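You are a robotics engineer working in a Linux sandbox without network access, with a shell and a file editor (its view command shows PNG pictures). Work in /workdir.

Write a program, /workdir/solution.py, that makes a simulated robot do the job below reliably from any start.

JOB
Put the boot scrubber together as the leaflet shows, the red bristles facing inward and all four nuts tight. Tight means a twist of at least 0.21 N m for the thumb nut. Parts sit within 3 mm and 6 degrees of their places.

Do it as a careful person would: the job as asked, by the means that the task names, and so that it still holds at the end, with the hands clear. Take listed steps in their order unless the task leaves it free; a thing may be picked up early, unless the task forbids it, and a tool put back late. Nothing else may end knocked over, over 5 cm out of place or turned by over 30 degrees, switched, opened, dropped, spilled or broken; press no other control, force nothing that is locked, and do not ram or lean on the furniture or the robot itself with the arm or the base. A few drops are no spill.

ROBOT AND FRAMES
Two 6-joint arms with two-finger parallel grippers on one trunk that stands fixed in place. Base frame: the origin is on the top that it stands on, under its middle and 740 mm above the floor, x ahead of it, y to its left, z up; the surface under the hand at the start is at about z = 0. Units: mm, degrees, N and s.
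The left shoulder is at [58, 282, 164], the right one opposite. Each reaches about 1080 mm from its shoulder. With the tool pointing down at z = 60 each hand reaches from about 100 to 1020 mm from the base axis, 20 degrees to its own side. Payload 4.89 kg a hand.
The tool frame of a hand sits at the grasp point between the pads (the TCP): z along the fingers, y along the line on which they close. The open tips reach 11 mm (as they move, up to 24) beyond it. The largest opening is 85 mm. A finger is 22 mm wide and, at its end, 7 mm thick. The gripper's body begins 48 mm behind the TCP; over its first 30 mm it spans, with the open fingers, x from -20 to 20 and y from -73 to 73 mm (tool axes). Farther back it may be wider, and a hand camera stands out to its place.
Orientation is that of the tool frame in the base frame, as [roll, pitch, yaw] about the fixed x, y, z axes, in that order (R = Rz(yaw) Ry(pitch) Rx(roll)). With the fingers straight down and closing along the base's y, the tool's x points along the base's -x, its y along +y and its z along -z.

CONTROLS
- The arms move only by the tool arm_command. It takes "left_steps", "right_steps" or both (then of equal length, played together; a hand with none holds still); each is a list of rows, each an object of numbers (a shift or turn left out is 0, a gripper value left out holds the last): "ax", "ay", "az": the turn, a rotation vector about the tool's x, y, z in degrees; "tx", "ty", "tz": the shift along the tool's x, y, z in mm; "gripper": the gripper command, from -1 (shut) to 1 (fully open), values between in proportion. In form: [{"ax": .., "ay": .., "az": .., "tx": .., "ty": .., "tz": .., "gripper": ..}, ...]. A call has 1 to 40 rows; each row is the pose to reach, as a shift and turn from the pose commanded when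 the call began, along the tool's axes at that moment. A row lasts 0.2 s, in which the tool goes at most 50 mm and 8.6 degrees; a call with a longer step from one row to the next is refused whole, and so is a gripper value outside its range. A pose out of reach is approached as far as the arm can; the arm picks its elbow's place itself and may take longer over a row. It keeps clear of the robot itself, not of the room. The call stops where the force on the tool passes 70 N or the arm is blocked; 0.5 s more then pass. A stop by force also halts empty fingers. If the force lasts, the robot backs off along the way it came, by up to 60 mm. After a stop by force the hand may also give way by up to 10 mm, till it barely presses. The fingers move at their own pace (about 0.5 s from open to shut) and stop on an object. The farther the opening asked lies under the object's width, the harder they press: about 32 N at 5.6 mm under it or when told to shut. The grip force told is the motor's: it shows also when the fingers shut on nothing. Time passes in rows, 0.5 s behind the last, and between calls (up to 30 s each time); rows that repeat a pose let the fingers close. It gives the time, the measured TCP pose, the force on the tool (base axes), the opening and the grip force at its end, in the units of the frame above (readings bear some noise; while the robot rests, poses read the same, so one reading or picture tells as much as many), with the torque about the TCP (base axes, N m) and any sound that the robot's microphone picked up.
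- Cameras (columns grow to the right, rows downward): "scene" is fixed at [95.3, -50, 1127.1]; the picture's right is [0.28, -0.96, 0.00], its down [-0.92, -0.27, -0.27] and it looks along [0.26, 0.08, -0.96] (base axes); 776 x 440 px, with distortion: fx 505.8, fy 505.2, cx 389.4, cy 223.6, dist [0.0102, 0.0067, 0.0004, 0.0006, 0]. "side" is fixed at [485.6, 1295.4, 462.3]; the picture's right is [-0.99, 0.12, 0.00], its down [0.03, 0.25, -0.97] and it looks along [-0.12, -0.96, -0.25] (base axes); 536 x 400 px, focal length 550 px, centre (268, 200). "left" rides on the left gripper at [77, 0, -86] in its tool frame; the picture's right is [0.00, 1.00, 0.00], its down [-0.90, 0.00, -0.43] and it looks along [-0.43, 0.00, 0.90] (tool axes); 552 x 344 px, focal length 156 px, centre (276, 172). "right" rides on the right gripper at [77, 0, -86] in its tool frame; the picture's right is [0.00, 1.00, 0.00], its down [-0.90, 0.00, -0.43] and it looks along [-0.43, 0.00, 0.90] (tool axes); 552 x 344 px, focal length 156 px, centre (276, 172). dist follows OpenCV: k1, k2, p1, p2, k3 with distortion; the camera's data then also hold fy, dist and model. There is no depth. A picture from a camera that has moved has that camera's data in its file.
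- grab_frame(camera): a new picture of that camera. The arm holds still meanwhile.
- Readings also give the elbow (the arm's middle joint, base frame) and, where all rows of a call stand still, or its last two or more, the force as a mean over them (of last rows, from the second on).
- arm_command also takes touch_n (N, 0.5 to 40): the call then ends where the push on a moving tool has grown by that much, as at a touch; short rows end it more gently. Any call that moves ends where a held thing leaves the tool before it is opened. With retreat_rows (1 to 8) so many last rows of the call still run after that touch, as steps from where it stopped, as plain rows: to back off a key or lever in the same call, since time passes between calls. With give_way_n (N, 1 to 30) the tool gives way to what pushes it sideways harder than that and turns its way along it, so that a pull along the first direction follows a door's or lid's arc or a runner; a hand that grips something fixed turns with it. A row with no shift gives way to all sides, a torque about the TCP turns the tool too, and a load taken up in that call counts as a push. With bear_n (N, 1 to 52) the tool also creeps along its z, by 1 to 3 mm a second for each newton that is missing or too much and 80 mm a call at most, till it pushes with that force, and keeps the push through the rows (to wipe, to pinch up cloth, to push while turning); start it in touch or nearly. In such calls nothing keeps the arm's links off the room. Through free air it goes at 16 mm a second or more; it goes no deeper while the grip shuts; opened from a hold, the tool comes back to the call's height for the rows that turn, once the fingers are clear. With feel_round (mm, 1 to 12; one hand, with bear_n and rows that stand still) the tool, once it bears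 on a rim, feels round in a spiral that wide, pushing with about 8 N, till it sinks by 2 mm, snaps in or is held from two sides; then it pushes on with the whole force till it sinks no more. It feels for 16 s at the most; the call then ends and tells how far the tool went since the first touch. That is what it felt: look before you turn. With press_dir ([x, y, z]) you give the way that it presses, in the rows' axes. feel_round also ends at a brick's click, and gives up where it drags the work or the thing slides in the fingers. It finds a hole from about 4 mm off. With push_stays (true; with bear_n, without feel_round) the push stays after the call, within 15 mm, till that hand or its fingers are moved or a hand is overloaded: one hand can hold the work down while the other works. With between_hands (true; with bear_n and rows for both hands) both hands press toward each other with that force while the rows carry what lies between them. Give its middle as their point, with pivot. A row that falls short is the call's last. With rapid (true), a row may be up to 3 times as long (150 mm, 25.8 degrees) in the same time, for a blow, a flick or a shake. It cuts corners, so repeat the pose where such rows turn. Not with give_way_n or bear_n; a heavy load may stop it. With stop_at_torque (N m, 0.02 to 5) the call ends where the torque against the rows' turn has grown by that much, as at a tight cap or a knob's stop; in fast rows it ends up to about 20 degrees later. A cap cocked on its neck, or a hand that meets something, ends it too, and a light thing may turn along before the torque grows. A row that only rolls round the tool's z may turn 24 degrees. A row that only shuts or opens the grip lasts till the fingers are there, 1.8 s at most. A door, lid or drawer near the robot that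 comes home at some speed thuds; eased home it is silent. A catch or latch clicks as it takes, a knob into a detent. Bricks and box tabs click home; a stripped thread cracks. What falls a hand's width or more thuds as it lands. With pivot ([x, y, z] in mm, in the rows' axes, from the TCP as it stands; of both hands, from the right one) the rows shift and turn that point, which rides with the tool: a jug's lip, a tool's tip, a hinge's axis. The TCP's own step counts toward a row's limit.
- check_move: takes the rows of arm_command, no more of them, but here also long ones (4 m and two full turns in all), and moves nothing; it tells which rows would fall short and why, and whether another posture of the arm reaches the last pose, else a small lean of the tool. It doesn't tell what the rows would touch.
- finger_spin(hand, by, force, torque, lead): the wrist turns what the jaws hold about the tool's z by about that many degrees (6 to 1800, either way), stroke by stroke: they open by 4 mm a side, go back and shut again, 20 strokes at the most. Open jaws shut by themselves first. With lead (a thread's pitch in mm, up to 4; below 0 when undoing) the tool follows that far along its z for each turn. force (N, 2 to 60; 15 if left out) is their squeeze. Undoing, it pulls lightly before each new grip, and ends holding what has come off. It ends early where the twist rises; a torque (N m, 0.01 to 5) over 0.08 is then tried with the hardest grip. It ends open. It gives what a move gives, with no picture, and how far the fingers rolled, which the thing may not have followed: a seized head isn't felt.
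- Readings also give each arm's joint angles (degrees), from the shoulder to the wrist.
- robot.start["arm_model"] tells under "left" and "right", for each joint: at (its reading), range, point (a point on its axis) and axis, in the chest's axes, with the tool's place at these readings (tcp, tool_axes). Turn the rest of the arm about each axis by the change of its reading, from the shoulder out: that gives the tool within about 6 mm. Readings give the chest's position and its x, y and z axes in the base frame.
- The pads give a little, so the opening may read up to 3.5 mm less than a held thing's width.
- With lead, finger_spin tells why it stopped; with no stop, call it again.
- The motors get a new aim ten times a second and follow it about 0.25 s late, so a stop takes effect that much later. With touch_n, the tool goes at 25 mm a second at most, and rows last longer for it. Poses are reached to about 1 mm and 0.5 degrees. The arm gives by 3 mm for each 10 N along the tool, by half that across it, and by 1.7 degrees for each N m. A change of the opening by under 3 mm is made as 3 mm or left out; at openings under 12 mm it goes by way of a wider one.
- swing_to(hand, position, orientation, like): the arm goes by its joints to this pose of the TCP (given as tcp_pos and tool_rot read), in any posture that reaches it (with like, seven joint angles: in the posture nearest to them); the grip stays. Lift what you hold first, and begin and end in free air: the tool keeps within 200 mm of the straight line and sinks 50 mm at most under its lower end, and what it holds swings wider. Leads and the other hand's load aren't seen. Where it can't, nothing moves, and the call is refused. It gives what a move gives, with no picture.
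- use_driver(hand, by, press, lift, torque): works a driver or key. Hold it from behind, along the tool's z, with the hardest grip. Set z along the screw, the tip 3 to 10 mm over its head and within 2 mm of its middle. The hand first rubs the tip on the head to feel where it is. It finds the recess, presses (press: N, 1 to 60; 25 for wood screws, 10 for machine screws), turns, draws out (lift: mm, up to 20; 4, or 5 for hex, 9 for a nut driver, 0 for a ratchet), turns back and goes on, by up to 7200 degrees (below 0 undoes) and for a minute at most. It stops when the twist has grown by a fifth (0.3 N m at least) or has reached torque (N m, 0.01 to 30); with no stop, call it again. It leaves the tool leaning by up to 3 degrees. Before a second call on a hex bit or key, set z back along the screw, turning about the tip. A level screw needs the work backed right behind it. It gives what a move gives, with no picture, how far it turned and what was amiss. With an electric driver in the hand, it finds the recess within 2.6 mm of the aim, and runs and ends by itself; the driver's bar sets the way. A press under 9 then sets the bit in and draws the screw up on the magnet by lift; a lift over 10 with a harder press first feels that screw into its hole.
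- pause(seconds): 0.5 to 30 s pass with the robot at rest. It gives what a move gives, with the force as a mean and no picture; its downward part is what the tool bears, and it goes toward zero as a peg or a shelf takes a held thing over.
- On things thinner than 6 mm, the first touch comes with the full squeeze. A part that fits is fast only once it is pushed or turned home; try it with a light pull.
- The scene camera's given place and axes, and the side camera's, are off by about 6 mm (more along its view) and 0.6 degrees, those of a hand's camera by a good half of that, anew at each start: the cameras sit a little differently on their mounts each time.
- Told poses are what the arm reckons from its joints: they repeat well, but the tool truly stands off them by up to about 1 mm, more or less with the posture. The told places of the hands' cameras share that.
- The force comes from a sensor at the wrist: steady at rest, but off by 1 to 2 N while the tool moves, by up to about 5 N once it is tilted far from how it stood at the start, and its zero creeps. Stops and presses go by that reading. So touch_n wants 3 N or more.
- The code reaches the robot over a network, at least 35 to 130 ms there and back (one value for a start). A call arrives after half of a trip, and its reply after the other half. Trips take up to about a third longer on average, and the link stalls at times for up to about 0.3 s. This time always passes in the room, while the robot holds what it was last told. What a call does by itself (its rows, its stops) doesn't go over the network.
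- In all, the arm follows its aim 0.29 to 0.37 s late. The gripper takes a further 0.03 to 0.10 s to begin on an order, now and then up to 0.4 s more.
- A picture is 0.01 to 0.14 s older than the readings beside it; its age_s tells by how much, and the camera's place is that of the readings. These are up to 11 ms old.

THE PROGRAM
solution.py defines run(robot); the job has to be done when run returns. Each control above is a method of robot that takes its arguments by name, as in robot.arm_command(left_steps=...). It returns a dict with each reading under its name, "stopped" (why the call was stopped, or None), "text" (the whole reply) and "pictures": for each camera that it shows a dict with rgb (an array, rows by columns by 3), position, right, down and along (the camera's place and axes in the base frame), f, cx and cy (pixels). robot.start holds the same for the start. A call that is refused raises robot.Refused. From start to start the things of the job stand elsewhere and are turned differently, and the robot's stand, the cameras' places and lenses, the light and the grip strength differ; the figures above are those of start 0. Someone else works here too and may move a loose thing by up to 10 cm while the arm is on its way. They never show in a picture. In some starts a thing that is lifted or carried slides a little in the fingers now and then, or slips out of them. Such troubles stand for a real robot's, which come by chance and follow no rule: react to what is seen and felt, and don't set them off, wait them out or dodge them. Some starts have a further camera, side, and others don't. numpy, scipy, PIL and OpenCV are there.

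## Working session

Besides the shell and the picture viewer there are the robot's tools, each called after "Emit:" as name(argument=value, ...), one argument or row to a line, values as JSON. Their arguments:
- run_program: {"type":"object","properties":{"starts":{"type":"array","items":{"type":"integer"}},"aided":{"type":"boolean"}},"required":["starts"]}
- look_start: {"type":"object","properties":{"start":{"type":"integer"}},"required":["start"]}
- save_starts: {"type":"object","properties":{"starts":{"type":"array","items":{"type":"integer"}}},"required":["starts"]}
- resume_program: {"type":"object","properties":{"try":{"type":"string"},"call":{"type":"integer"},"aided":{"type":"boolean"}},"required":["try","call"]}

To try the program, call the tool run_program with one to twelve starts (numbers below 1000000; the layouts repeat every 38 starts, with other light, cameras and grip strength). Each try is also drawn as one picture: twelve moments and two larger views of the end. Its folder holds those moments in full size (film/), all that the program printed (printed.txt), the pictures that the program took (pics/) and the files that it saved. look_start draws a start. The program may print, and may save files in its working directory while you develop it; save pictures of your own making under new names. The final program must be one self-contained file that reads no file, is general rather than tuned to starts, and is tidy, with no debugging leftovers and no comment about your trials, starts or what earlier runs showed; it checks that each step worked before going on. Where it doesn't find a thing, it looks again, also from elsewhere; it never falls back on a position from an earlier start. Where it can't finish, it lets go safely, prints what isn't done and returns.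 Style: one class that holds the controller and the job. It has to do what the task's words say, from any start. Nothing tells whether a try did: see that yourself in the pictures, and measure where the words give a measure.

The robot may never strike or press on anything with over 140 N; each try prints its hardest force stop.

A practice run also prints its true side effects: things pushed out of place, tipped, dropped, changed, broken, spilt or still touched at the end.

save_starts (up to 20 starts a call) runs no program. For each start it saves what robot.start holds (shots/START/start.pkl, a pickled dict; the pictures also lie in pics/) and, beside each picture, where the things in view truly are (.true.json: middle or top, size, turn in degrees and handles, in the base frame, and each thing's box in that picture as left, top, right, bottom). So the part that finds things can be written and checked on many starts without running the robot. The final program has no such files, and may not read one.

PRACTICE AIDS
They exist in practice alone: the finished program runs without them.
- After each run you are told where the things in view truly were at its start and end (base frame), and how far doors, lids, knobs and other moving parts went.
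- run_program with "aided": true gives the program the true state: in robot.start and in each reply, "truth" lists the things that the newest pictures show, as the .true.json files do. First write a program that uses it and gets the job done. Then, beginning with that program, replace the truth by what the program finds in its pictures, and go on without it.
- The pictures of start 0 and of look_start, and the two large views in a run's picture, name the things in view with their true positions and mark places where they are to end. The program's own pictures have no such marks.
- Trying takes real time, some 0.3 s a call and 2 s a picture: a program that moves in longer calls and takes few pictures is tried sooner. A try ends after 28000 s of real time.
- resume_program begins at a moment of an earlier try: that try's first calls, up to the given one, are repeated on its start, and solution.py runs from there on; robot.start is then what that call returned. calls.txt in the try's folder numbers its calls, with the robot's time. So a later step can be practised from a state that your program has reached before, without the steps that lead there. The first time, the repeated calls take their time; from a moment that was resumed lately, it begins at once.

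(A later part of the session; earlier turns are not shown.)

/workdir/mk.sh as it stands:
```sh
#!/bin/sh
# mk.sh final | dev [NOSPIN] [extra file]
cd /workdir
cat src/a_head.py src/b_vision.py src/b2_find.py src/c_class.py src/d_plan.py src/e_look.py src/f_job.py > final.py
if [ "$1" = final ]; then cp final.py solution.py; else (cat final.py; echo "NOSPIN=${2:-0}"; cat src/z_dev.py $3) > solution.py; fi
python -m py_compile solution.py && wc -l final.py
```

Emit:
run_program(
  starts=[200,162,124,86,48,42],
  aided=true,
)

```text
start 200: the program ran to its end; ended at 37 s after 19 calls; force stops 0; side effects: none; picture: runs/027_start200/film.png
truly, at the start (base frame, mm): boot scrubber base middle [190.0, 154.0, 57.0], turned -96.0 degrees; sole brush middle [155.0, 578.0, 23.0], turned -55.0 degrees; sole brush middle [357.0, 592.0, 23.0], turned 131.0 degrees; sole brush middle [286.0, 426.0, 23.0], turned 94.0 degrees; mud plate middle [456.0, 435.0, 32.0], turned -67.0 degrees; side brush middle [416.0, 25.0, 18.0], turned -86.0 degrees; side brush middle [438.0, -65.0, 18.0], turned 99.0 degrees; spacer sleeve middle [493.0, 615.0, 23.0], turned 126.0 degrees; spacer sleeve middle [363.0, 495.0, 23.0], turned -153.0 degrees; spacer sleeve middle [537.0, 470.0, 23.0], turned 21.0 degrees; spacer sleeve middle [421.0, 296.0, 23.0], turned 5.0 degrees; thumb nut middle [110.0, -78.0, 10.0], turned -124.0 degrees; thumb nut middle [313.0, -50.0, 10.0], turned 124.0 degrees; thumb nut middle [253.0, -52.0, 10.0], turned 5.0 degrees; thumb nut middle [367.0, -203.0, 10.0], turned 160.0 degrees; leaflet middle [647.0, 121.0, 133.0], turned -91.0 degrees
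truly, at the end (base frame, mm): boot scrubber base middle [209.0, 125.0, 57.0], turned -96.0 degrees; sole brush middle [155.0, 578.0, 23.0], turned -55.0 degrees; sole brush middle [357.0, 592.0, 23.0], turned 131.0 degrees; sole brush middle [286.0, 426.0, 23.0], turned 94.0 degrees; mud plate middle [456.0, 435.0, 32.0], turned -67.0 degrees; side brush middle [416.0, 25.0, 18.0], turned -86.0 degrees; side brush middle [438.0, -65.0, 18.0], turned 99.0 degrees; spacer sleeve middle [493.0, 615.0, 23.0], turned 126.0 degrees; spacer sleeve middle [363.0, 495.0, 23.0], turned -153.0 degrees; spacer sleeve middle [537.0, 470.0, 23.0], turned 21.0 degrees; spacer sleeve middle [421.0, 296.0, 23.0], turned 5.0 degrees; thumb nut middle [110.0, -78.0, 10.0], turned -124.0 degrees; thumb nut middle [313.0, -50.0, 10.0], turned 124.0 degrees; thumb nut middle [253.0, -52.0, 10.0], turned 5.0 degrees; thumb nut middle [367.0, -203.0, 10.0], turned 160.0 degrees

start 162: the program ran to its end; ended at 59 s after 32 calls; force stops 0; side effects: none; picture: runs/027_start162/film.png
truly, at the start (base frame, mm): boot scrubber base middle [190.0, 154.0, 57.0], turned -96.0 degrees; sole brush middle [155.0, 578.0, 23.0], turned -55.0 degrees; sole brush middle [357.0, 592.0, 23.0], turned 131.0 degrees; sole brush middle [286.0, 426.0, 23.0], turned 94.0 degrees; mud plate middle [456.0, 435.0, 32.0], turned -67.0 degrees; side brush middle [416.0, 25.0, 18.0], turned -86.0 degrees; side brush middle [438.0, -65.0, 18.0], turned 99.0 degrees; spacer sleeve middle [493.0, 615.0, 23.0], turned 126.0 degrees; spacer sleeve middle [363.0, 495.0, 23.0], turned -153.0 degrees; spacer sleeve middle [537.0, 470.0, 23.0], turned 21.0 degrees; spacer sleeve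 middle [421.0, 296.0, 23.0], turned 5.0 degrees; thumb nut middle [110.0, -78.0, 10.0], turned -124.0 degrees; thumb nut middle [313.0, -50.0, 10.0], turned 124.0 degrees; thumb nut middle [253.0, -52.0, 10.0], turned 5.0 degrees; thumb nut middle [367.0, -203.0, 10.0], turned 160.0 degrees; leaflet middle [647.0, 121.0, 133.0], turned -91.0 degrees
truly, at the end (base frame, mm): boot scrubber base middle [208.0, 127.0, 57.0], turned -96.0 degrees; sole brush middle [155.0, 578.0, 23.0], turned -55.0 degrees; sole brush middle [357.0, 592.0, 23.0], turned 131.0 degrees; sole brush middle [286.0, 426.0, 23.0], turned 94.0 degrees; mud plate middle [456.0, 435.0, 32.0], turned -67.0 degrees; side brush middle [416.0, 25.0, 18.0], turned -86.0 degrees; side brush middle [438.0, -65.0, 18.0], turned 99.0 degrees; spacer sleeve middle [493.0, 615.0, 23.0], turned 126.0 degrees; spacer sleeve middle [363.0, 495.0, 23.0], turned -153.0 degrees; spacer sleeve middle [537.0, 470.0, 23.0], turned 21.0 degrees; spacer sleeve middle [421.0, 296.0, 23.0], turned 5.0 degrees; thumb nut middle [110.0, -78.0, 10.0], turned -124.0 degrees; thumb nut middle [313.0, -50.0, 10.0], turned 124.0 degrees; thumb nut middle [253.0, -52.0, 10.0], turned 5.0 degrees; thumb nut middle [367.0, -203.0, 10.0], turned 160.0 degrees; leaflet middle [647.0, 121.0, 133.0], turned -91.0 degrees

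start 124: the program ran to its end; ended at 35 s after 19 calls; force stops 0; side effects: none; picture: runs/027_start124/film.png
truly, at the start (base frame, mm): boot scrubber base middle [190.0, 154.0, 57.0], turned -96.0 degrees; sole brush middle [155.0, 578.0, 23.0], turned -55.0 degrees; sole brush middle [357.0, 592.0, 23.0], turned 131.0 degrees; sole brush middle [286.0, 426.0, 23.0], turned 94.0 degrees; mud plate middle [456.0, 435.0, 32.0], turned -67.0 degrees; side brush middle [416.0, 25.0, 18.0], turned -86.0 degrees; side brush middle [438.0, -64.0, 18.0], turned 99.0 degrees; spacer sleeve middle [493.0, 615.0, 23.0], turned 126.0 degrees; spacer sleeve middle [362.0, 495.0, 23.0], turned -153.0 degrees; spacer sleeve middle [537.0, 470.0, 23.0], turned 21.0 degrees; spacer sleeve middle [421.0, 296.0, 23.0], turned 5.0 degrees; thumb nut middle [110.0, -78.0, 10.0], turned -124.0 degrees; thumb nut middle [313.0, -50.0, 10.0], turned 125.0 degrees; thumb nut middle [253.0, -52.0, 10.0], turned 5.0 degrees; thumb nut middle [367.0, -203.0, 10.0], turned 160.0 degrees; leaflet middle [647.0, 121.0, 133.0], turned -91.0 degrees
truly, at the end (base frame, mm): boot scrubber base middle [209.0, 124.0, 57.0], turned -97.0 degrees; sole brush middle [155.0, 578.0, 23.0], turned -55.0 degrees; sole brush middle [357.0, 592.0, 23.0], turned 131.0 degrees; sole brush middle [286.0, 426.0, 23.0], turned 94.0 degrees; mud plate middle [456.0, 435.0, 32.0], turned -67.0 degrees; side brush middle [416.0, 25.0, 18.0], turned -86.0 degrees; side brush middle [438.0, -64.0, 18.0], turned 99.0 degrees; spacer sleeve middle [493.0, 615.0, 23.0], turned 126.0 degrees; spacer sleeve middle [362.0, 495.0, 23.0], turned -153.0 degrees; spacer sleeve middle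 [537.0, 470.0, 23.0], turned 21.0 degrees; spacer sleeve middle [421.0, 296.0, 23.0], turned 5.0 degrees; thumb nut middle [110.0, -78.0, 10.0], turned -124.0 degrees; thumb nut middle [313.0, -50.0, 10.0], turned 125.0 degrees; thumb nut middle [253.0, -52.0, 10.0], turned 5.0 degrees; thumb nut middle [367.0, -203.0, 10.0], turned 160.0 degrees

start 86: the program ran to its end; ended at 37 s after 19 calls; force stops 0; side effects: none; picture: runs/027_start86/film.png
truly, at the start (base frame, mm): boot scrubber base middle [190.0, 154.0, 57.0], turned -96.0 degrees; sole brush middle [155.0, 578.0, 23.0], turned -55.0 degrees; sole brush middle [357.0, 592.0, 23.0], turned 131.0 degrees; sole brush middle [286.0, 426.0, 23.0], turned 94.0 degrees; mud plate middle [456.0, 435.0, 32.0], turned -67.0 degrees; side brush middle [416.0, 25.0, 18.0], turned -86.0 degrees; side brush middle [438.0, -64.0, 18.0], turned 99.0 degrees; spacer sleeve middle [493.0, 615.0, 23.0], turned 126.0 degrees; spacer sleeve middle [362.0, 495.0, 23.0], turned -153.0 degrees; spacer sleeve middle [537.0, 470.0, 23.0], turned 21.0 degrees; spacer sleeve middle [421.0, 296.0, 23.0], turned 5.0 degrees; thumb nut middle [110.0, -78.0, 10.0], turned -124.0 degrees; thumb nut middle [313.0, -50.0, 10.0], turned 125.0 degrees; thumb nut middle [253.0, -52.0, 10.0], turned 5.0 degrees; thumb nut middle [367.0, -203.0, 10.0], turned 160.0 degrees; leaflet middle [647.0, 121.0, 133.0], turned -91.0 degrees
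truly, at the end (base frame, mm): boot scrubber base middle [208.0, 124.0, 57.0], turned -97.0 degrees; sole brush middle [155.0, 578.0, 23.0], turned -55.0 degrees; sole brush middle [357.0, 592.0, 23.0], turned 131.0 degrees; sole brush middle [286.0, 426.0, 23.0], turned 94.0 degrees; mud plate middle [456.0, 435.0, 32.0], turned -67.0 degrees; side brush middle [416.0, 25.0, 18.0], turned -86.0 degrees; side brush middle [438.0, -64.0, 18.0], turned 99.0 degrees; spacer sleeve middle [493.0, 615.0, 23.0], turned 126.0 degrees; spacer sleeve middle [362.0, 495.0, 23.0], turned -153.0 degrees; spacer sleeve middle [537.0, 470.0, 23.0], turned 21.0 degrees; spacer sleeve middle [421.0, 296.0, 23.0], turned 5.0 degrees; thumb nut middle [110.0, -78.0, 10.0], turned -124.0 degrees; thumb nut middle [313.0, -50.0, 10.0], turned 125.0 degrees; thumb nut middle [253.0, -52.0, 10.0], turned 5.0 degrees; thumb nut middle [367.0, -203.0, 10.0], turned 160.0 degrees

start 48: the program ran to its end; ended at 37 s after 19 calls; force stops 0; side effects: none; picture: runs/027_start48/film.png
truly, at the start (base frame, mm): boot scrubber base middle [190.0, 154.0, 57.0], turned -96.0 degrees; sole brush middle [155.0, 578.0, 23.0], turned -55.0 degrees; sole brush middle [357.0, 592.0, 23.0], turned 131.0 degrees; sole brush middle [286.0, 426.0, 23.0], turned 94.0 degrees; mud plate middle [456.0, 435.0, 32.0], turned -67.0 degrees; side brush middle [416.0, 25.0, 18.0], turned -86.0 degrees; side brush middle [438.0, -65.0, 18.0], turned 99.0 degrees; spacer sleeve middle [493.0, 615.0, 23.0], turned 126.0 degrees; spacer sleeve middle [363.0, 495.0, 23.0], turned -153.0 degrees; spacer sleeve middle [537.0, 470.0, 23.0], turned 21.0 degrees; spacer sleeve middle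 [421.0, 296.0, 23.0], turned 5.0 degrees; thumb nut middle [110.0, -78.0, 10.0], turned -124.0 degrees; thumb nut middle [313.0, -50.0, 10.0], turned 124.0 degrees; thumb nut middle [253.0, -52.0, 10.0], turned 5.0 degrees; thumb nut middle [367.0, -203.0, 10.0], turned 160.0 degrees; leaflet middle [647.0, 121.0, 133.0], turned -91.0 degrees
truly, at the end (base frame, mm): boot scrubber base middle [209.0, 125.0, 57.0], turned -96.0 degrees; sole brush middle [155.0, 578.0, 23.0], turned -55.0 degrees; sole brush middle [357.0, 592.0, 23.0], turned 131.0 degrees; sole brush middle [286.0, 426.0, 23.0], turned 94.0 degrees; mud plate middle [456.0, 435.0, 32.0], turned -67.0 degrees; side brush middle [416.0, 25.0, 18.0], turned -86.0 degrees; side brush middle [438.0, -65.0, 18.0], turned 99.0 degrees; spacer sleeve middle [493.0, 615.0, 23.0], turned 126.0 degrees; spacer sleeve middle [363.0, 495.0, 23.0], turned -153.0 degrees; spacer sleeve middle [537.0, 470.0, 23.0], turned 21.0 degrees; spacer sleeve middle [421.0, 296.0, 23.0], turned 5.0 degrees; thumb nut middle [110.0, -78.0, 10.0], turned -124.0 degrees; thumb nut middle [313.0, -50.0, 10.0], turned 124.0 degrees; thumb nut middle [253.0, -52.0, 10.0], turned 5.0 degrees; thumb nut middle [367.0, -203.0, 10.0], turned 160.0 degrees

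start 42: the program ran to its end; ended at 0 s after 0 calls; force stops 0; side effects: none; picture: runs/027_start42/film.png
truly, at the start (base frame, mm): boot scrubber base middle [221.0, -109.0, 57.0], turned -90.0 degrees; sole brush middle [208.0, 173.0, 23.0], turned -90.0 degrees; sole brush middle [110.0, 271.0, 23.0], turned -134.0 degrees; sole brush middle [312.0, 347.0, 23.0], turned -22.0 degrees; mud plate middle [423.0, 140.0, 32.0], turned -76.0 degrees; side brush middle [330.0, -298.0, 18.0], turned -90.0 degrees; side brush middle [324.0, -421.0, 18.0], turned 78.0 degrees; spacer sleeve middle [236.0, 76.0, 23.0], turned 122.0 degrees; spacer sleeve middle [401.0, 264.0, 23.0], turned 179.0 degrees; spacer sleeve middle [155.0, 110.0, 23.0], turned 46.0 degrees; spacer sleeve middle [271.0, 230.0, 23.0], turned 167.0 degrees; thumb nut middle [19.0, -289.0, 10.0], turned 152.0 degrees; thumb nut middle [89.0, -281.0, 10.0], turned 144.0 degrees; thumb nut middle [229.0, -575.0, 10.0], turned 174.0 degrees; thumb nut middle [336.0, -509.0, 10.0], turned 29.0 degrees; leaflet middle [526.0, -192.0, 133.0], turned -90.0 degrees
truly, at the end (base frame, mm): boot scrubber base middle [221.0, -109.0, 57.0], turned -90.0 degrees; sole brush middle [208.0, 173.0, 23.0], turned -90.0 degrees; sole brush middle [110.0, 271.0, 23.0], turned -134.0 degrees; sole brush middle [312.0, 347.0, 23.0], turned -22.0 degrees; mud plate middle [423.0, 140.0, 32.0], turned -76.0 degrees; side brush middle [330.0, -298.0, 18.0], turned -90.0 degrees; side brush middle [324.0, -421.0, 18.0], turned 78.0 degrees; spacer sleeve middle [236.0, 76.0, 23.0], turned 122.0 degrees; spacer sleeve middle [401.0, 264.0, 23.0], turned 179.0 degrees; spacer sleeve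 middle [155.0, 110.0, 23.0], turned 46.0 degrees; spacer sleeve middle [271.0, 230.0, 23.0], turned 167.0 degrees; thumb nut middle [19.0, -289.0, 10.0], turned 152.0 degrees; thumb nut middle [89.0, -281.0, 10.0], turned 144.0 degrees; thumb nut middle [229.0, -575.0, 10.0], turned 174.0 degrees; thumb nut middle [336.0, -509.0, 10.0], turned 29.0 degrees; leaflet middle [526.0, -192.0, 133.0], turned -90.0 degrees
```

```bash
cd /workdir && for d in runs/027_*; do echo == $d; grep -v "head pan" $d/dev.txt | cut -c1-200; done
```

```text
== runs/027_start124
0 0 get_bearings -> None [208.4 151.1   0.  -96.5][531. 133.   0.  -1.]
1 11 spot [208.  149.9   0.  -96.4] true ['[210.4 151.9   0.  -96. ]']
1 18   mv True [254.5  44.1  78.   31.7   0.    0. ] at [ 0.6  0.7 -0.3  0.   0.2  0.1] F [-0.4, 0.5, 0.0] 29.6 None
1 26   mv True [276.    9.3  78.   31.7   0.    0. ] at [-3.5  4.9 -3.2  0.   0.1  0.5] F [-12.6, 15.6, 0.2] 7.5 None
1 31   mv True [272.5  14.3 154.7  31.8   0.1   0.4] at [ 3.5 -4.2  2.5 -0.1  0.1 -0.2] F [-0.7, 0.5, 0.1] 30.3 None
2 34 spot [226.5 120.3   0.  -97.1] true ['[229.3 121.5   0.  -97. ]']
2 34 END 0 cpu 5
== runs/027_start162
0 0 get_bearings -> None [212.4 157.9   0.  -96.7][559. 229.   0.  -3.]
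1 12 spot [212.6 156.1   0.  -96.5] true ['[210.4 151.9   0.  -96. ]']
1 19   mv True [258.9  50.2  78.   34.    0.    0. ] at [-0.1 -0.8  0.6  0.1 -0.   0. ] F [-0.1, 0.1, 0.5] 30.5 None
1 28   mv True [283.3  14.   78.   34.    0.    0. ] at [-4.3  5.  -2.8  0.1 -0.   0.7] F [-11.9, 16.3, 0.3] 7.6 None
1 33   mv True [279.   19.1 155.2  34.1  -0.    0.6] at [ 3.8 -5.   2.9 -0.   0.2 -0.4] F [0.1, 0.2, -0.5] 30.5 None
2 36 spot [229.  129.3   0.  -96.5] true ['[229.4 123.9   0.  -96. ]']
2 47   mv True [ 275.3   23.3   78.  -146.4    0.     0. ] at [ 0.  -0.   0.  -0.1  0.3 -0.3] F [0.3, 0.8, 0.7] 30.5 None
2 51   mv False [ 282.    13.2   78.  -146.4    0.     0. ] at [-4.3  6.5  0.8  0.   0.1 -0.7] F [-13.9, 21.7, 9.8] 7.6 None
2 56 SHORT [ 3.4 -6.2 -0.9  0.  -0.2  0.5] [ 278.   20.  159. -146.    0.   -1.]
2 56   mv False [ 277.6   19.9  158.8 -146.3    0.1   -0.6] at [ 3.4 -6.2 -0.9  0.  -0.2  0.5] F [-0.4, -0.1, 0.0] 30.5 None
3 59 spot [229.1 121.7   0.  -96.3] true ['[228.4 124.9   0.  -96. ]']
3 59 END 0 cpu 6
== runs/027_start200
0 0 get_bearings -> None [210.2 141.9   0.  -95.7][550. 119.   0.  -1.]
1 14 spot [212.  148.2   0.  -96.1] true ['[210.4 151.9   0.  -96. ]']
1 21   mv True [259.   42.6  78.   32.3   0.    0. ] at [ 0.2 -0.2  0.1 -0.2 -0.1 -0.1] F [0.1, 0.0, 0.6] 30.4 None
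1 29   mv True [279.   11.   78.   32.3   0.    0. ] at [-3.5  5.1 -3.5  0.  -0.   0.6] F [-9.7, 14.5, 0.5] 7.6 None
1 33   mv True [275.5  16.2 154.4  32.3   0.    0.5] at [ 2.8 -4.4  3.3  0.   0.2 -0.6] F [0.5, 0.1, -0.3] 30.4 None
2 36 spot [232.  121.3   0.  -96.6] true ['[229.4 122.9   0.  -96. ]']
2 36 END 0 cpu 5
== runs/027_start42
0 0 get_bearings -> None [ 240.5 -103.6    0.   -90.6][ 428. -189.    0.    0.]
0 0 END 0 cpu 3
== runs/027_start48
0 0 get_bearings -> None [216.  152.    0.  -99.2][550. 123.   0.  -1.]
1 14 spot [210.9 151.2   0.  -96.2] true ['[210.4 151.9   0.  -96. ]']
1 21   mv True [257.7  45.5  78.   32.5   0.    0. ] at [-0.1 -0.2 -0.5  0.1 -0.   0.1] F [-0.6, 0.3, 1.1] 30.5 None
1 29   mv True [279.5  11.3  78.   32.5   0.    0. ] at [-3.5  5.  -3.5  0.2 -0.1  0.6] F [-12.1, 18.0, 0.4] 7.5 None
1 34   mv True [275.9  16.4 154.4  32.8  -0.1   0.5] at [ 2.5 -4.8  3.2 -0.   0.3 -0.4] F [0.0, 0.3, -0.1] 30.5 None
2 36 spot [227.8 124.2   0.  -96.3] true ['[229.4 122.9   0.  -96. ]']
2 36 END 0 cpu 5
== runs/027_start86
0 0 get_bearings -> None [223.  156.9   0.  -96.1][544. 123.   0.  -1.]
1 14 spot [206.6 148.4   0.  -96.3] true ['[210.4 151.9   0.  -96. ]']
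1 21   mv True [253.3  42.7  78.   31.1   0.    0. ] at [ 0.1  0.5 -0.1 -0.1 -0.   0. ] F [-0.5, 0.6, 0.6] 30.1 None
1 29   mv True [274.1   8.1  78.   31.1   0.    0. ] at [-3.7  4.5 -3.5  0.1 -0.1  0.5] F [-10.8, 17.0, 0.7] 7.8 None
1 34   mv True [270.3  12.7 154.5  31.2  -0.1   0.4] at [ 3.8 -3.7  3.2  0.   0.  -0.2] F [-0.3, 0.1, 0.8] 30.4 None
2 37 spot [227.3 117.3   0.  -97.1] true ['[228.3 121.5   0.  -97. ]']
2 37 END 0 cpu 5
```

```bash
cd /workdir && ./mk.sh dev 1 && timeout 400 python mock.py 9 2>&1 | tail -3; cat ev.py
```

```text
1500 final.py
import sys,re,glob,os
# ev.py RUN [starts]: the unusual lines of each try's log; env N = most lines, FROM = first picture
fs=[f'/tmp/m{s}/dev.txt' for s in sys.argv[2:]] if sys.argv[1]=='m' else [f'runs/{sys.argv[1]}_start{s}/dev.txt' for s in sys.argv[2:]] or sorted(glob.glob(f'runs/{sys.argv[1]}_*/dev.txt'))
for f in fs:
    print('==',f.split('/')[-2]); n=0; last=None
    for l in open(f):
        l=re.sub(r"(left|right) joints allow[^\]]*\]|the commanded pose is now the measured one|TEXT arm_command|stopped in row|spacer |thumb ",lambda m:'TEXT' if 'TEXT' in m[0] else '',l)
        l=' '.join(l.split()); w=l.split()
        if "since the first touch" in l or len(w)<5 and 'TEXT' in l or "row's line" in l: continue
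        if len(w)<3 or not w[0].isdigit(): 'Error' in l and print(l[:160]); continue
        odd=(w[2].isupper() or w[2] in('set_aside','drag','hand_over') or os.environ.get('ALL')) and 'TEXT finger_spin' not in l and int(w[0])>=int(os.environ.get('FROM',0))
        if odd and ((n<int(os.environ.get('N',10)) and w[:3]!=last) or w[2]=='END'):
            l=re.sub(r'\(-?\d+ -?\d+ [\d.]+ -?\d+\)',lambda m:'('+','.join(m[0][1:].split()[:2])+')',l)
            for a,b in (('. ',' '),('.]',']'),('[ ','['),('-0 ','0 '),('-0]','0]'),(' 0 0]',']'),(' -> False',''),('right','R'),('left','L')): l=l.replace(a,b)
            print(l[:int(os.environ.get('W',130))]); n+=1; last=w[:3]
```

Emit:
run_program(
  starts=[212,213,214,215,216,217,218,219,220,221,222,238],
  aided=true,
)

```text
start 212: the program ran to its end; ended at 687 s after 548 calls; force stops 0; side effects: none; picture: runs/028_start212/film.png
truly, at the start (base frame, mm): boot scrubber base middle [405.0, -7.0, 57.0], turned -81.0 degrees; sole brush middle [354.0, 237.0, 23.0], turned -61.0 degrees; sole brush middle [376.0, 356.0, 23.0], turned -180.0 degrees; sole brush middle [242.0, 244.0, 23.0], turned 59.0 degrees; mud plate middle [502.0, 234.0, 32.0], turned -79.0 degrees; side brush middle [432.0, -214.0, 18.0], turned -92.0 degrees; side brush middle [430.0, -293.0, 18.0], turned -90.0 degrees; spacer sleeve middle [577.0, 252.0, 23.0], turned 88.0 degrees; spacer sleeve middle [434.0, 272.0, 23.0], turned 98.0 degrees; spacer sleeve middle [271.0, 395.0, 23.0], turned -1.0 degrees; spacer sleeve middle [509.0, 376.0, 23.0], turned 176.0 degrees; thumb nut middle [215.0, -131.0, 10.0], turned 146.0 degrees; thumb nut middle [269.0, -194.0, 10.0], turned -170.0 degrees; thumb nut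 middle [381.0, -418.0, 10.0], turned -16.0 degrees; thumb nut middle [252.0, -425.0, 10.0], turned -125.0 degrees; leaflet middle [644.0, -80.0, 133.0], turned -90.0 degrees
truly, at the end (base frame, mm): boot scrubber base middle [404.0, -7.0, 57.0], turned -81.0 degrees; sole brush middle [482.0, 6.0, 39.0], turned -80.0 degrees; sole brush middle [367.0, -13.0, 39.0], turned 99.0 degrees; sole brush middle [424.0, -4.0, 39.0], turned 99.0 degrees; mud plate middle [320.0, -22.0, 42.0], turned -81.0 degrees; side brush middle [438.0, -90.0, 80.0], turned 99.0 degrees; side brush middle [411.0, 82.0, 80.0], turned -81.0 degrees; spacer sleeve middle [466.0, 105.0, 39.0], turned 78.0 degrees; spacer sleeve middle [384.0, -112.0, 39.0], turned 46.0 degrees; spacer sleeve middle [351.0, 85.0, 39.0], turned -12.0 degrees; spacer sleeve middle [498.0, -93.0, 39.0], turned 169.0 degrees; thumb nut middle [466.0, 104.0, 115.0], turned 140.0 degrees; thumb nut middle [498.0, -93.0, 115.0], turned -175.0 degrees; thumb nut middle [384.0, -112.0, 115.0], turned -22.0 degrees; thumb nut middle [351.0, 85.0, 115.0], turned -129.0 degrees

start 213: the program ran to its end; ended at 975 s after 696 calls; force stops 0; side effects: none; picture: runs/028_start213/film.png
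truly, at the start (base frame, mm): boot scrubber base middle [367.0, 85.0, 57.0], turned -100.0 degrees; sole brush middle [237.0, 504.0, 23.0], turned -101.0 degrees; sole brush middle [586.0, 396.0, 23.0], turned -109.0 degrees; sole brush middle [234.0, 344.0, 23.0], turned -122.0 degrees; mud plate middle [487.0, 347.0, 32.0], turned -86.0 degrees; side brush middle [429.0, -113.0, 18.0], turned 97.0 degrees; side brush middle [430.0, -193.0, 18.0], turned -90.0 degrees; spacer sleeve middle [494.0, 557.0, 23.0], turned -97.0 degrees; spacer sleeve middle [377.0, 459.0, 23.0], turned -55.0 degrees; spacer sleeve middle [367.0, 404.0, 23.0], turned -124.0 degrees; spacer sleeve middle [397.0, 577.0, 23.0], turned -121.0 degrees; thumb nut middle [578.0, -284.0, 10.0], turned -15.0 degrees; thumb nut middle [359.0, -321.0, 10.0], turned 53.0 degrees; thumb nut middle [179.0, -265.0, 10.0], turned 52.0 degrees; thumb nut middle [458.0, -292.0, 10.0], turned -71.0 degrees; leaflet middle [646.0, 12.0, 133.0], turned -92.0 degrees
truly, at the end (base frame, mm): boot scrubber base middle [367.0, 85.0, 57.0], turned -100.0 degrees; sole brush middle [330.0, 91.0, 39.0], turned -100.0 degrees; sole brush middle [444.0, 72.0, 39.0], turned -100.0 degrees; sole brush middle [387.0, 81.0, 39.0], turned -100.0 degrees; mud plate middle [282.0, 99.0, 42.0], turned -100.0 degrees; side brush middle [371.0, -4.0, 80.0], turned 80.0 degrees; side brush middle [403.0, 167.0, 80.0], turned -100.0 degrees; spacer sleeve middle [348.0, 189.0, 39.0], turned -92.0 degrees; spacer sleeve middle [426.0, -28.0, 39.0], turned -26.0 degrees; spacer sleeve middle [313.0, -7.0, 39.0], turned -122.0 degrees; spacer sleeve middle [462.0, 170.0, 39.0], turned -116.0 degrees; thumb nut middle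 [462.0, 170.0, 115.0], turned -10.0 degrees; thumb nut middle [312.0, -7.0, 115.0], turned 58.0 degrees; thumb nut middle [347.0, 190.0, 115.0], turned 55.0 degrees; thumb nut middle [427.0, -27.0, 115.0], turned -66.0 degrees

start 214: the program ran to its end; ended at 1184 s after 827 calls; force stops 0; side effects: none; picture: runs/028_start214/film.png
truly, at the start (base frame, mm): boot scrubber base middle [363.0, -73.0, 57.0], turned -90.0 degrees; sole brush middle [176.0, 237.0, 23.0], turned 21.0 degrees; sole brush middle [326.0, 213.0, 23.0], turned 68.0 degrees; sole brush middle [378.0, 369.0, 23.0], turned -152.0 degrees; mud plate middle [413.0, 165.0, 32.0], turned -91.0 degrees; side brush middle [318.0, -347.0, 18.0], turned 176.0 degrees; side brush middle [437.0, -490.0, 18.0], turned 95.0 degrees; spacer sleeve middle [174.0, 133.0, 23.0], turned -6.0 degrees; spacer sleeve middle [558.0, 204.0, 23.0], turned 78.0 degrees; spacer sleeve middle [194.0, 351.0, 23.0], turned 139.0 degrees; spacer sleeve middle [482.0, 161.0, 23.0], turned -25.0 degrees; thumb nut middle [161.0, -46.0, 10.0], turned 124.0 degrees; thumb nut middle [192.0, -352.0, 10.0], turned -18.0 degrees; thumb nut middle [69.0, -241.0, 10.0], turned 113.0 degrees; thumb nut middle [308.0, -520.0, 10.0], turned -83.0 degrees; leaflet middle [592.0, -138.0, 133.0], turned -89.0 degrees
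truly, at the end (base frame, mm): boot scrubber base middle [363.0, -73.0, 57.0], turned -90.0 degrees; sole brush middle [383.0, -73.0, 39.0], turned 90.0 degrees; sole brush middle [442.0, -73.0, 39.0], turned 90.0 degrees; sole brush middle [325.0, -73.0, 39.0], turned -90.0 degrees; mud plate middle [277.0, -73.0, 42.0], turned -90.0 degrees; side brush middle [384.0, -160.0, 80.0], turned 90.0 degrees; side brush middle [384.0, 14.0, 80.0], turned -90.0 degrees; spacer sleeve middle [442.0, -173.0, 39.0], turned -7.0 degrees; spacer sleeve middle [442.0, 27.0, 39.0], turned 79.0 degrees; spacer sleeve middle [326.0, 27.0, 39.0], turned 142.0 degrees; spacer sleeve middle [326.0, -173.0, 39.0], turned -23.0 degrees; thumb nut middle [326.0, -173.0, 115.0], turned 126.0 degrees; thumb nut middle [325.0, 27.0, 115.0], turned -25.0 degrees; thumb nut middle [441.0, 27.0, 115.0], turned 107.0 degrees; thumb nut middle [442.0, -173.0, 115.0], turned -83.0 degrees

start 215: the program ran to its end; ended at 1352 s after 902 calls; force stops 0; side effects: none; picture: runs/028_start215/film.png
truly, at the start (base frame, mm): boot scrubber base middle [370.0, 7.0, 57.0], turned -89.0 degrees; sole brush middle [157.0, 283.0, 23.0], turned 47.0 degrees; sole brush middle [623.0, 416.0, 23.0], turned 100.0 degrees; sole brush middle [304.0, 284.0, 23.0], turned -123.0 degrees; mud plate middle [446.0, 255.0, 32.0], turned -91.0 degrees; side brush middle [364.0, -206.0, 18.0], turned -84.0 degrees; side brush middle [339.0, -467.0, 18.0], turned 167.0 degrees; spacer sleeve middle [589.0, 194.0, 23.0], turned 92.0 degrees; spacer sleeve middle [359.0, 188.0, 23.0], turned -178.0 degrees; spacer sleeve middle [385.0, 345.0, 23.0], turned -107.0 degrees; spacer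 sleeve middle [134.0, 64.0, 23.0], turned -147.0 degrees; thumb nut middle [204.0, -73.0, 10.0], turned 9.0 degrees; thumb nut middle [133.0, -215.0, 10.0], turned 45.0 degrees; thumb nut middle [443.0, -431.0, 10.0], turned -56.0 degrees; thumb nut middle [252.0, -293.0, 10.0], turned -8.0 degrees; leaflet middle [642.0, -135.0, 133.0], turned -89.0 degrees
truly, at the end (base frame, mm): boot scrubber base middle [370.0, 6.0, 57.0], turned -89.0 degrees; sole brush middle [333.0, 5.0, 39.0], turned 91.0 degrees; sole brush middle [390.0, 7.0, 39.0], turned 91.0 degrees; sole brush middle [449.0, 8.0, 39.0], turned -89.0 degrees; mud plate middle [284.0, 5.0, 42.0], turned -89.0 degrees; side brush middle [393.0, -80.0, 80.0], turned 91.0 degrees; side brush middle [389.0, 94.0, 80.0], turned -89.0 degrees; spacer sleeve middle [334.0, -94.0, 39.0], turned 81.0 degrees; spacer sleeve middle [446.0, 108.0, 39.0], turned 171.0 degrees; spacer sleeve middle [450.0, -92.0, 39.0], turned -93.0 degrees; thumb nut middle [450.0, -92.0, 115.0], turned 12.0 degrees; thumb nut middle [446.0, 108.0, 115.0], turned 46.0 degrees; thumb nut middle [334.0, -94.0, 115.0], turned -55.0 degrees; thumb nut middle [330.0, 106.0, 115.0], turned -10.0 degrees

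start 216: the program ran to its end; ended at 696 s after 586 calls; force stops 0; side effects: none; picture: runs/028_start216/film.png
truly, at the start (base frame, mm): boot scrubber base middle [291.0, -95.0, 57.0], turned -90.0 degrees; sole brush middle [134.0, 129.0, 23.0], turned -165.0 degrees; sole brush middle [253.0, 211.0, 23.0], turned -91.0 degrees; sole brush middle [326.0, 188.0, 23.0], turned -85.0 degrees; mud plate middle [397.0, 219.0, 32.0], turned -91.0 degrees; side brush middle [274.0, -284.0, 18.0], turned 83.0 degrees; side brush middle [428.0, -456.0, 18.0], turned -26.0 degrees; spacer sleeve middle [482.0, 133.0, 23.0], turned -128.0 degrees; spacer sleeve middle [325.0, 296.0, 23.0], turned 134.0 degrees; spacer sleeve middle [459.0, 384.0, 23.0], turned -143.0 degrees; spacer sleeve middle [495.0, 218.0, 23.0], turned 33.0 degrees; thumb nut middle [107.0, -197.0, 10.0], turned 110.0 degrees; thumb nut middle [251.0, -580.0, 10.0], turned -58.0 degrees; thumb nut middle [301.0, -441.0, 10.0], turned 170.0 degrees; thumb nut middle [203.0, -417.0, 10.0], turned -167.0 degrees; leaflet middle [534.0, -130.0, 133.0], turned -91.0 degrees
truly, at the end (base frame, mm): boot scrubber base middle [291.0, -95.0, 57.0], turned -90.0 degrees; sole brush middle [369.0, -95.0, 39.0], turned -90.0 degrees; sole brush middle [312.0, -95.0, 39.0], turned -90.0 degrees; sole brush middle [254.0, -95.0, 39.0], turned -90.0 degrees; mud plate middle [205.0, -95.0, 42.0], turned -90.0 degrees; side brush middle [312.0, -9.0, 80.0], turned -90.0 degrees; side brush middle [311.0, -182.0, 80.0], turned 90.0 degrees; spacer sleeve middle [254.0, 4.0, 39.0], turned -127.0 degrees; spacer sleeve middle [253.0, -196.0, 39.0], turned 134.0 degrees; spacer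 sleeve middle [369.0, -196.0, 39.0], turned -158.0 degrees; spacer sleeve middle [370.0, 4.0, 39.0], turned 31.0 degrees; thumb nut middle [369.0, -196.0, 115.0], turned 105.0 degrees; thumb nut middle [253.0, -195.0, 115.0], turned -58.0 degrees; thumb nut middle [369.0, 4.0, 115.0], turned 165.0 degrees; thumb nut middle [253.0, 5.0, 115.0], turned -166.0 degrees

start 217: the program ran to its end; ended at 761 s after 639 calls; force stops 0; side effects: none; picture: runs/028_start217/film.png
truly, at the start (base frame, mm): boot scrubber base middle [336.0, -25.0, 57.0], turned -75.0 degrees; sole brush middle [127.0, 274.0, 23.0], turned 149.0 degrees; sole brush middle [535.0, 314.0, 23.0], turned -143.0 degrees; sole brush middle [299.0, 384.0, 23.0], turned 58.0 degrees; mud plate middle [434.0, 247.0, 32.0], turned -90.0 degrees; side brush middle [438.0, -283.0, 18.0], turned -179.0 degrees; side brush middle [281.0, -330.0, 18.0], turned 64.0 degrees; spacer sleeve middle [210.0, 393.0, 23.0], turned 112.0 degrees; spacer sleeve middle [383.0, 384.0, 23.0], turned -110.0 degrees; spacer sleeve middle [214.0, 175.0, 23.0], turned 154.0 degrees; spacer sleeve middle [237.0, 242.0, 23.0], turned 133.0 degrees; thumb nut middle [86.0, -41.0, 10.0], turned -23.0 degrees; thumb nut middle [374.0, -482.0, 10.0], turned 98.0 degrees; thumb nut middle [119.0, -173.0, 10.0], turned 145.0 degrees; thumb nut middle [444.0, -424.0, 10.0], turned 3.0 degrees; leaflet middle [597.0, -67.0, 133.0], turned -90.0 degrees
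truly, at the end (base frame, mm): boot scrubber base middle [336.0, -25.0, 57.0], turned -75.0 degrees; sole brush middle [356.0, -19.0, 39.0], turned 106.0 degrees; sole brush middle [412.0, -4.0, 39.0], turned -74.0 degrees; sole brush middle [300.0, -35.0, 39.0], turned 105.0 degrees; mud plate middle [254.0, -47.0, 42.0], turned -74.0 degrees; side brush middle [380.0, -103.0, 80.0], turned 105.0 degrees; side brush middle [333.0, 64.0, 80.0], turned -74.0 degrees; spacer sleeve middle [274.0, 62.0, 39.0], turned 37.0 degrees; spacer sleeve middle [386.0, 93.0, 39.0], turned -111.0 degrees; spacer sleeve middle [438.0, -100.0, 39.0], turned 159.0 degrees; spacer sleeve middle [327.0, -131.0, 39.0], turned 133.0 degrees; thumb nut middle [386.0, 92.0, 115.0], turned -21.0 degrees; thumb nut middle [438.0, -101.0, 115.0], turned 99.0 degrees; thumb nut middle [274.0, 61.0, 115.0], turned 145.0 degrees; thumb nut middle [327.0, -131.0, 115.0], turned 3.0 degrees

start 218: the program ran to its end; ended at 751 s after 590 calls; force stops 0; side effects: none; picture: runs/028_start218/film.png
truly, at the start (base frame, mm): boot scrubber base middle [377.0, 0.0, 57.0], turned -90.0 degrees; sole brush middle [117.0, 277.0, 23.0], turned -147.0 degrees; sole brush middle [464.0, 484.0, 23.0], turned 154.0 degrees; sole brush middle [379.0, 224.0, 23.0], turned -79.0 degrees; mud plate middle [547.0, 240.0, 32.0], turned -95.0 degrees; side brush middle [328.0, -192.0, 18.0], turned -71.0 degrees; side brush middle [406.0, -304.0, 18.0], turned -88.0 degrees; spacer sleeve middle [476.0, 372.0, 23.0], turned 90.0 degrees; spacer sleeve middle [216.0, 281.0, 23.0], turned -80.0 degrees; spacer sleeve middle [269.0, 272.0, 23.0], turned -121.0 degrees; spacer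 sleeve middle [648.0, 305.0, 23.0], turned 80.0 degrees; thumb nut middle [393.0, -398.0, 10.0], turned 60.0 degrees; thumb nut middle [240.0, -290.0, 10.0], turned -56.0 degrees; thumb nut middle [522.0, -405.0, 10.0], turned 3.0 degrees; thumb nut middle [169.0, -136.0, 10.0], turned -35.0 degrees; leaflet middle [632.0, -114.0, 133.0], turned -89.0 degrees
truly, at the end (base frame, mm): boot scrubber base middle [377.0, 0.0, 57.0], turned -90.0 degrees; sole brush middle [398.0, -1.0, 39.0], turned -90.0 degrees; sole brush middle [456.0, -1.0, 39.0], turned 90.0 degrees; sole brush middle [340.0, 0.0, 39.0], turned -90.0 degrees; mud plate middle [292.0, 0.0, 42.0], turned -90.0 degrees; side brush middle [399.0, 86.0, 80.0], turned -90.0 degrees; side brush middle [399.0, -87.0, 80.0], turned 90.0 degrees; spacer sleeve middle [456.0, -100.0, 39.0], turned 82.0 degrees; spacer sleeve middle [341.0, 100.0, 39.0], turned -82.0 degrees; spacer sleeve middle [340.0, -100.0, 39.0], turned -166.0 degrees; spacer sleeve middle [456.0, 100.0, 39.0], turned 81.0 degrees; thumb nut middle [340.0, -100.0, 115.0], turned 61.0 degrees; thumb nut middle [340.0, 100.0, 115.0], turned -54.0 degrees; thumb nut middle [456.0, 99.0, 115.0], turned 3.0 degrees; thumb nut middle [456.0, -101.0, 115.0], turned -36.0 degrees

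start 219: the program ran to its end; ended at 682 s after 545 calls; force stops 0; side effects: none; picture: runs/028_start219/film.png
truly, at the start (base frame, mm): boot scrubber base middle [387.0, 3.0, 57.0], turned -91.0 degrees; sole brush middle [201.0, 212.0, 23.0], turned -95.0 degrees; sole brush middle [319.0, 272.0, 23.0], turned 78.0 degrees; sole brush middle [423.0, 260.0, 23.0], turned -94.0 degrees; mud plate middle [492.0, 241.0, 32.0], turned -91.0 degrees; side brush middle [446.0, -278.0, 18.0], turned 125.0 degrees; side brush middle [167.0, -198.0, 18.0], turned -139.0 degrees; spacer sleeve middle [614.0, 368.0, 23.0], turned -95.0 degrees; spacer sleeve middle [461.0, 376.0, 23.0], turned -76.0 degrees; spacer sleeve middle [629.0, 417.0, 23.0], turned 126.0 degrees; spacer sleeve middle [596.0, 186.0, 23.0], turned 180.0 degrees; thumb nut middle [219.0, -52.0, 10.0], turned 176.0 degrees; thumb nut middle [223.0, -390.0, 10.0], turned -161.0 degrees; thumb nut middle [268.0, -329.0, 10.0], turned -18.0 degrees; thumb nut middle [431.0, -450.0, 10.0], turned 133.0 degrees; leaflet middle [645.0, -81.0, 133.0], turned -89.0 degrees
truly, at the end (base frame, mm): boot scrubber base middle [387.0, 3.0, 57.0], turned -91.0 degrees; sole brush middle [408.0, 3.0, 39.0], turned -91.0 degrees; sole brush middle [465.0, 2.0, 39.0], turned 89.0 degrees; sole brush middle [350.0, 4.0, 39.0], turned -91.0 degrees; mud plate middle [301.0, 4.0, 42.0], turned -91.0 degrees; side brush middle [406.0, -84.0, 80.0], turned 89.0 degrees; side brush middle [409.0, 89.0, 80.0], turned -91.0 degrees; spacer sleeve middle [468.0, 101.0, 39.0], turned -97.0 degrees; spacer sleeve middle [348.0, -97.0, 39.0], turned -69.0 degrees; spacer sleeve middle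 [463.0, -99.0, 39.0], turned 122.0 degrees; spacer sleeve middle [352.0, 103.0, 39.0], turned 179.0 degrees; thumb nut middle [347.0, -97.0, 115.0], turned 174.0 degrees; thumb nut middle [351.0, 103.0, 115.0], turned -161.0 degrees; thumb nut middle [467.0, 101.0, 115.0], turned -18.0 degrees; thumb nut middle [463.0, -99.0, 115.0], turned 133.0 degrees

start 220: the program ran to its end; ended at 711 s after 558 calls; force stops 0; side effects: none; picture: runs/028_start220/film.png
truly, at the start (base frame, mm): boot scrubber base middle [396.0, -6.0, 57.0], turned -84.0 degrees; sole brush middle [218.0, 164.0, 23.0], turned 77.0 degrees; sole brush middle [380.0, 224.0, 23.0], turned 91.0 degrees; sole brush middle [174.0, 298.0, 23.0], turned 31.0 degrees; mud plate middle [530.0, 251.0, 32.0], turned -91.0 degrees; side brush middle [383.0, -229.0, 18.0], turned -117.0 degrees; side brush middle [171.0, -206.0, 18.0], turned 84.0 degrees; spacer sleeve middle [326.0, 342.0, 23.0], turned 99.0 degrees; spacer sleeve middle [466.0, 345.0, 23.0], turned -50.0 degrees; spacer sleeve middle [418.0, 342.0, 23.0], turned 60.0 degrees; spacer sleeve middle [368.0, 395.0, 23.0], turned 117.0 degrees; thumb nut middle [408.0, -336.0, 10.0], turned 157.0 degrees; thumb nut middle [284.0, -381.0, 10.0], turned 60.0 degrees; thumb nut middle [182.0, -19.0, 10.0], turned 105.0 degrees; thumb nut middle [316.0, -479.0, 10.0], turned 34.0 degrees; leaflet middle [652.0, -91.0, 133.0], turned -91.0 degrees
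truly, at the end (base frame, mm): boot scrubber base middle [396.0, -6.0, 57.0], turned -84.0 degrees; sole brush middle [358.0, -9.0, 39.0], turned 96.0 degrees; sole brush middle [474.0, 2.0, 39.0], turned 96.0 degrees; sole brush middle [415.0, -4.0, 39.0], turned 96.0 degrees; mud plate middle [310.0, -14.0, 42.0], turned -84.0 degrees; side brush middle [425.0, -90.0, 80.0], turned 96.0 degrees; side brush middle [408.0, 82.0, 80.0], turned -84.0 degrees; spacer sleeve middle [348.0, 90.0, 39.0], turned 104.0 degrees; spacer sleeve middle [484.0, -98.0, 39.0], turned -46.0 degrees; spacer sleeve middle [464.0, 101.0, 39.0], turned 58.0 degrees; spacer sleeve middle [369.0, -109.0, 39.0], turned 74.0 degrees; thumb nut middle [484.0, -97.0, 115.0], turned 166.0 degrees; thumb nut middle [348.0, 90.0, 115.0], turned 66.0 degrees; thumb nut middle [369.0, -109.0, 115.0], turned 156.0 degrees; thumb nut middle [463.0, 102.0, 115.0], turned 41.0 degrees

start 221: the program ran to its end; ended at 694 s after 561 calls; force stops 0; side effects: none; picture: runs/028_start221/film.png
truly, at the start (base frame, mm): boot scrubber base middle [379.0, 2.0, 57.0], turned -96.0 degrees; sole brush middle [179.0, 334.0, 23.0], turned 113.0 degrees; sole brush middle [319.0, 279.0, 23.0], turned -69.0 degrees; sole brush middle [428.0, 253.0, 23.0], turned 93.0 degrees; mud plate middle [490.0, 235.0, 32.0], turned -90.0 degrees; side brush middle [395.0, -220.0, 18.0], turned -80.0 degrees; side brush middle [465.0, -429.0, 18.0], turned -81.0 degrees; spacer sleeve middle [294.0, 434.0, 23.0], turned -140.0 degrees; spacer sleeve middle [634.0, 259.0, 23.0], turned 166.0 degrees; spacer sleeve middle [554.0, 407.0, 23.0], turned 51.0 degrees; spacer sleeve middle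 [610.0, 214.0, 23.0], turned 37.0 degrees; thumb nut middle [302.0, -319.0, 10.0], turned 51.0 degrees; thumb nut middle [170.0, -277.0, 10.0], turned -35.0 degrees; thumb nut middle [466.0, -299.0, 10.0], turned 175.0 degrees; thumb nut middle [258.0, -209.0, 10.0], turned 30.0 degrees; leaflet middle [626.0, -63.0, 133.0], turned -90.0 degrees
truly, at the end (base frame, mm): boot scrubber base middle [379.0, 2.0, 57.0], turned -96.0 degrees; sole brush middle [399.0, 0.0, 39.0], turned 84.0 degrees; sole brush middle [457.0, -6.0, 39.0], turned -96.0 degrees; sole brush middle [342.0, 5.0, 39.0], turned 84.0 degrees; mud plate middle [294.0, 10.0, 42.0], turned -96.0 degrees; side brush middle [390.0, -87.0, 80.0], turned 84.0 degrees; side brush middle [408.0, 86.0, 80.0], turned -96.0 degrees; spacer sleeve middle [351.0, 105.0, 39.0], turned -145.0 degrees; spacer sleeve middle [331.0, -94.0, 39.0], turned 160.0 degrees; spacer sleeve middle [446.0, -106.0, 39.0], turned 45.0 degrees; spacer sleeve middle [468.0, 93.0, 39.0], turned 32.0 degrees; thumb nut middle [468.0, 93.0, 115.0], turned 44.0 degrees; thumb nut middle [352.0, 105.0, 115.0], turned -39.0 degrees; thumb nut middle [331.0, -94.0, 115.0], turned 169.0 degrees; thumb nut middle [446.0, -106.0, 115.0], turned 24.0 degrees

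start 222: the program ran to its end; ended at 842 s after 671 calls; force stops 0; side effects: none; picture: runs/028_start222/film.png
truly, at the start (base frame, mm): boot scrubber base middle [290.0, 41.0, 57.0], turned -14.0 degrees; sole brush middle [374.0, 511.0, 23.0], turned 41.0 degrees; sole brush middle [277.0, 269.0, 23.0], turned -82.0 degrees; sole brush middle [359.0, 324.0, 23.0], turned 99.0 degrees; mud plate middle [441.0, 289.0, 32.0], turned -81.0 degrees; side brush middle [333.0, -155.0, 18.0], turned -85.0 degrees; side brush middle [351.0, -296.0, 18.0], turned -164.0 degrees; spacer sleeve middle [251.0, 446.0, 23.0], turned -83.0 degrees; spacer sleeve middle [166.0, 237.0, 23.0], turned -175.0 degrees; spacer sleeve middle [90.0, 196.0, 23.0], turned 123.0 degrees; spacer sleeve middle [507.0, 249.0, 23.0], turned -163.0 degrees; thumb nut middle [330.0, -419.0, 10.0], turned 175.0 degrees; thumb nut middle [216.0, -231.0, 10.0], turned 135.0 degrees; thumb nut middle [240.0, -306.0, 10.0], turned -29.0 degrees; thumb nut middle [463.0, -353.0, 10.0], turned 106.0 degrees; leaflet middle [590.0, -17.0, 133.0], turned -89.0 degrees
truly, at the end (base frame, mm): boot scrubber base middle [289.0, 42.0, 57.0], turned -14.0 degrees; sole brush middle [309.0, 118.0, 39.0], turned -14.0 degrees; sole brush middle [281.0, 5.0, 39.0], turned -14.0 degrees; sole brush middle [295.0, 61.0, 39.0], turned 166.0 degrees; mud plate middle [270.0, -41.0, 42.0], turned -14.0 degrees; side brush middle [210.0, 83.0, 80.0], turned -14.0 degrees; side brush middle [379.0, 41.0, 80.0], turned 166.0 degrees; spacer sleeve middle [184.0, 29.0, 39.0], turned -78.0 degrees; spacer sleeve middle [212.0, 142.0, 39.0], turned -173.0 degrees; spacer sleeve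 middle [406.0, 94.0, 39.0], turned 113.0 degrees; spacer sleeve middle [378.0, -18.0, 39.0], turned -173.0 degrees; thumb nut middle [378.0, -19.0, 115.0], turned -121.0 degrees; thumb nut middle [211.0, 142.0, 115.0], turned 137.0 degrees; thumb nut middle [183.0, 29.0, 115.0], turned -79.0 degrees; thumb nut middle [405.0, 94.0, 115.0], turned 108.0 degrees

start 238: the program ran to its end; ended at 1163 s after 850 calls; force stops 0; side effects: none; picture: runs/028_start238/film.png
truly, at the start (base frame, mm): boot scrubber base middle [190.0, 154.0, 57.0], turned -96.0 degrees; sole brush middle [155.0, 578.0, 23.0], turned -55.0 degrees; sole brush middle [357.0, 592.0, 23.0], turned 131.0 degrees; sole brush middle [286.0, 426.0, 23.0], turned 94.0 degrees; mud plate middle [456.0, 435.0, 32.0], turned -67.0 degrees; side brush middle [416.0, 25.0, 18.0], turned -86.0 degrees; side brush middle [438.0, -64.0, 18.0], turned 99.0 degrees; spacer sleeve middle [493.0, 615.0, 23.0], turned 126.0 degrees; spacer sleeve middle [362.0, 495.0, 23.0], turned -153.0 degrees; spacer sleeve middle [537.0, 470.0, 23.0], turned 21.0 degrees; spacer sleeve middle [421.0, 296.0, 23.0], turned 5.0 degrees; thumb nut middle [110.0, -78.0, 10.0], turned -124.0 degrees; thumb nut middle [313.0, -50.0, 10.0], turned 125.0 degrees; thumb nut middle [253.0, -52.0, 10.0], turned 5.0 degrees; thumb nut middle [367.0, -203.0, 10.0], turned 160.0 degrees; leaflet middle [647.0, 121.0, 133.0], turned -91.0 degrees
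truly, at the end (base frame, mm): boot scrubber base middle [208.0, 126.0, 57.0], turned -96.0 degrees; sole brush middle [229.0, 124.0, 39.0], turned -96.0 degrees; sole brush middle [286.0, 118.0, 39.0], turned 84.0 degrees; sole brush middle [171.0, 130.0, 39.0], turned 84.0 degrees; mud plate middle [123.0, 135.0, 42.0], turned -96.0 degrees; side brush middle [220.0, 38.0, 80.0], turned 84.0 degrees; side brush middle [238.0, 210.0, 80.0], turned -96.0 degrees; spacer sleeve middle [297.0, 218.0, 39.0], turned 118.0 degrees; spacer sleeve middle [160.0, 31.0, 39.0], turned -165.0 degrees; spacer sleeve middle [275.0, 18.0, 39.0], turned 16.0 degrees; spacer sleeve middle [182.0, 229.0, 39.0], turned 0.0 degrees; thumb nut middle [181.0, 230.0, 115.0], turned 150.0 degrees; thumb nut middle [297.0, 217.0, 115.0], turned -23.0 degrees; thumb nut middle [160.0, 31.0, 115.0], turned -2.0 degrees; thumb nut middle [275.0, 19.0, 115.0], turned 155.0 degrees
```

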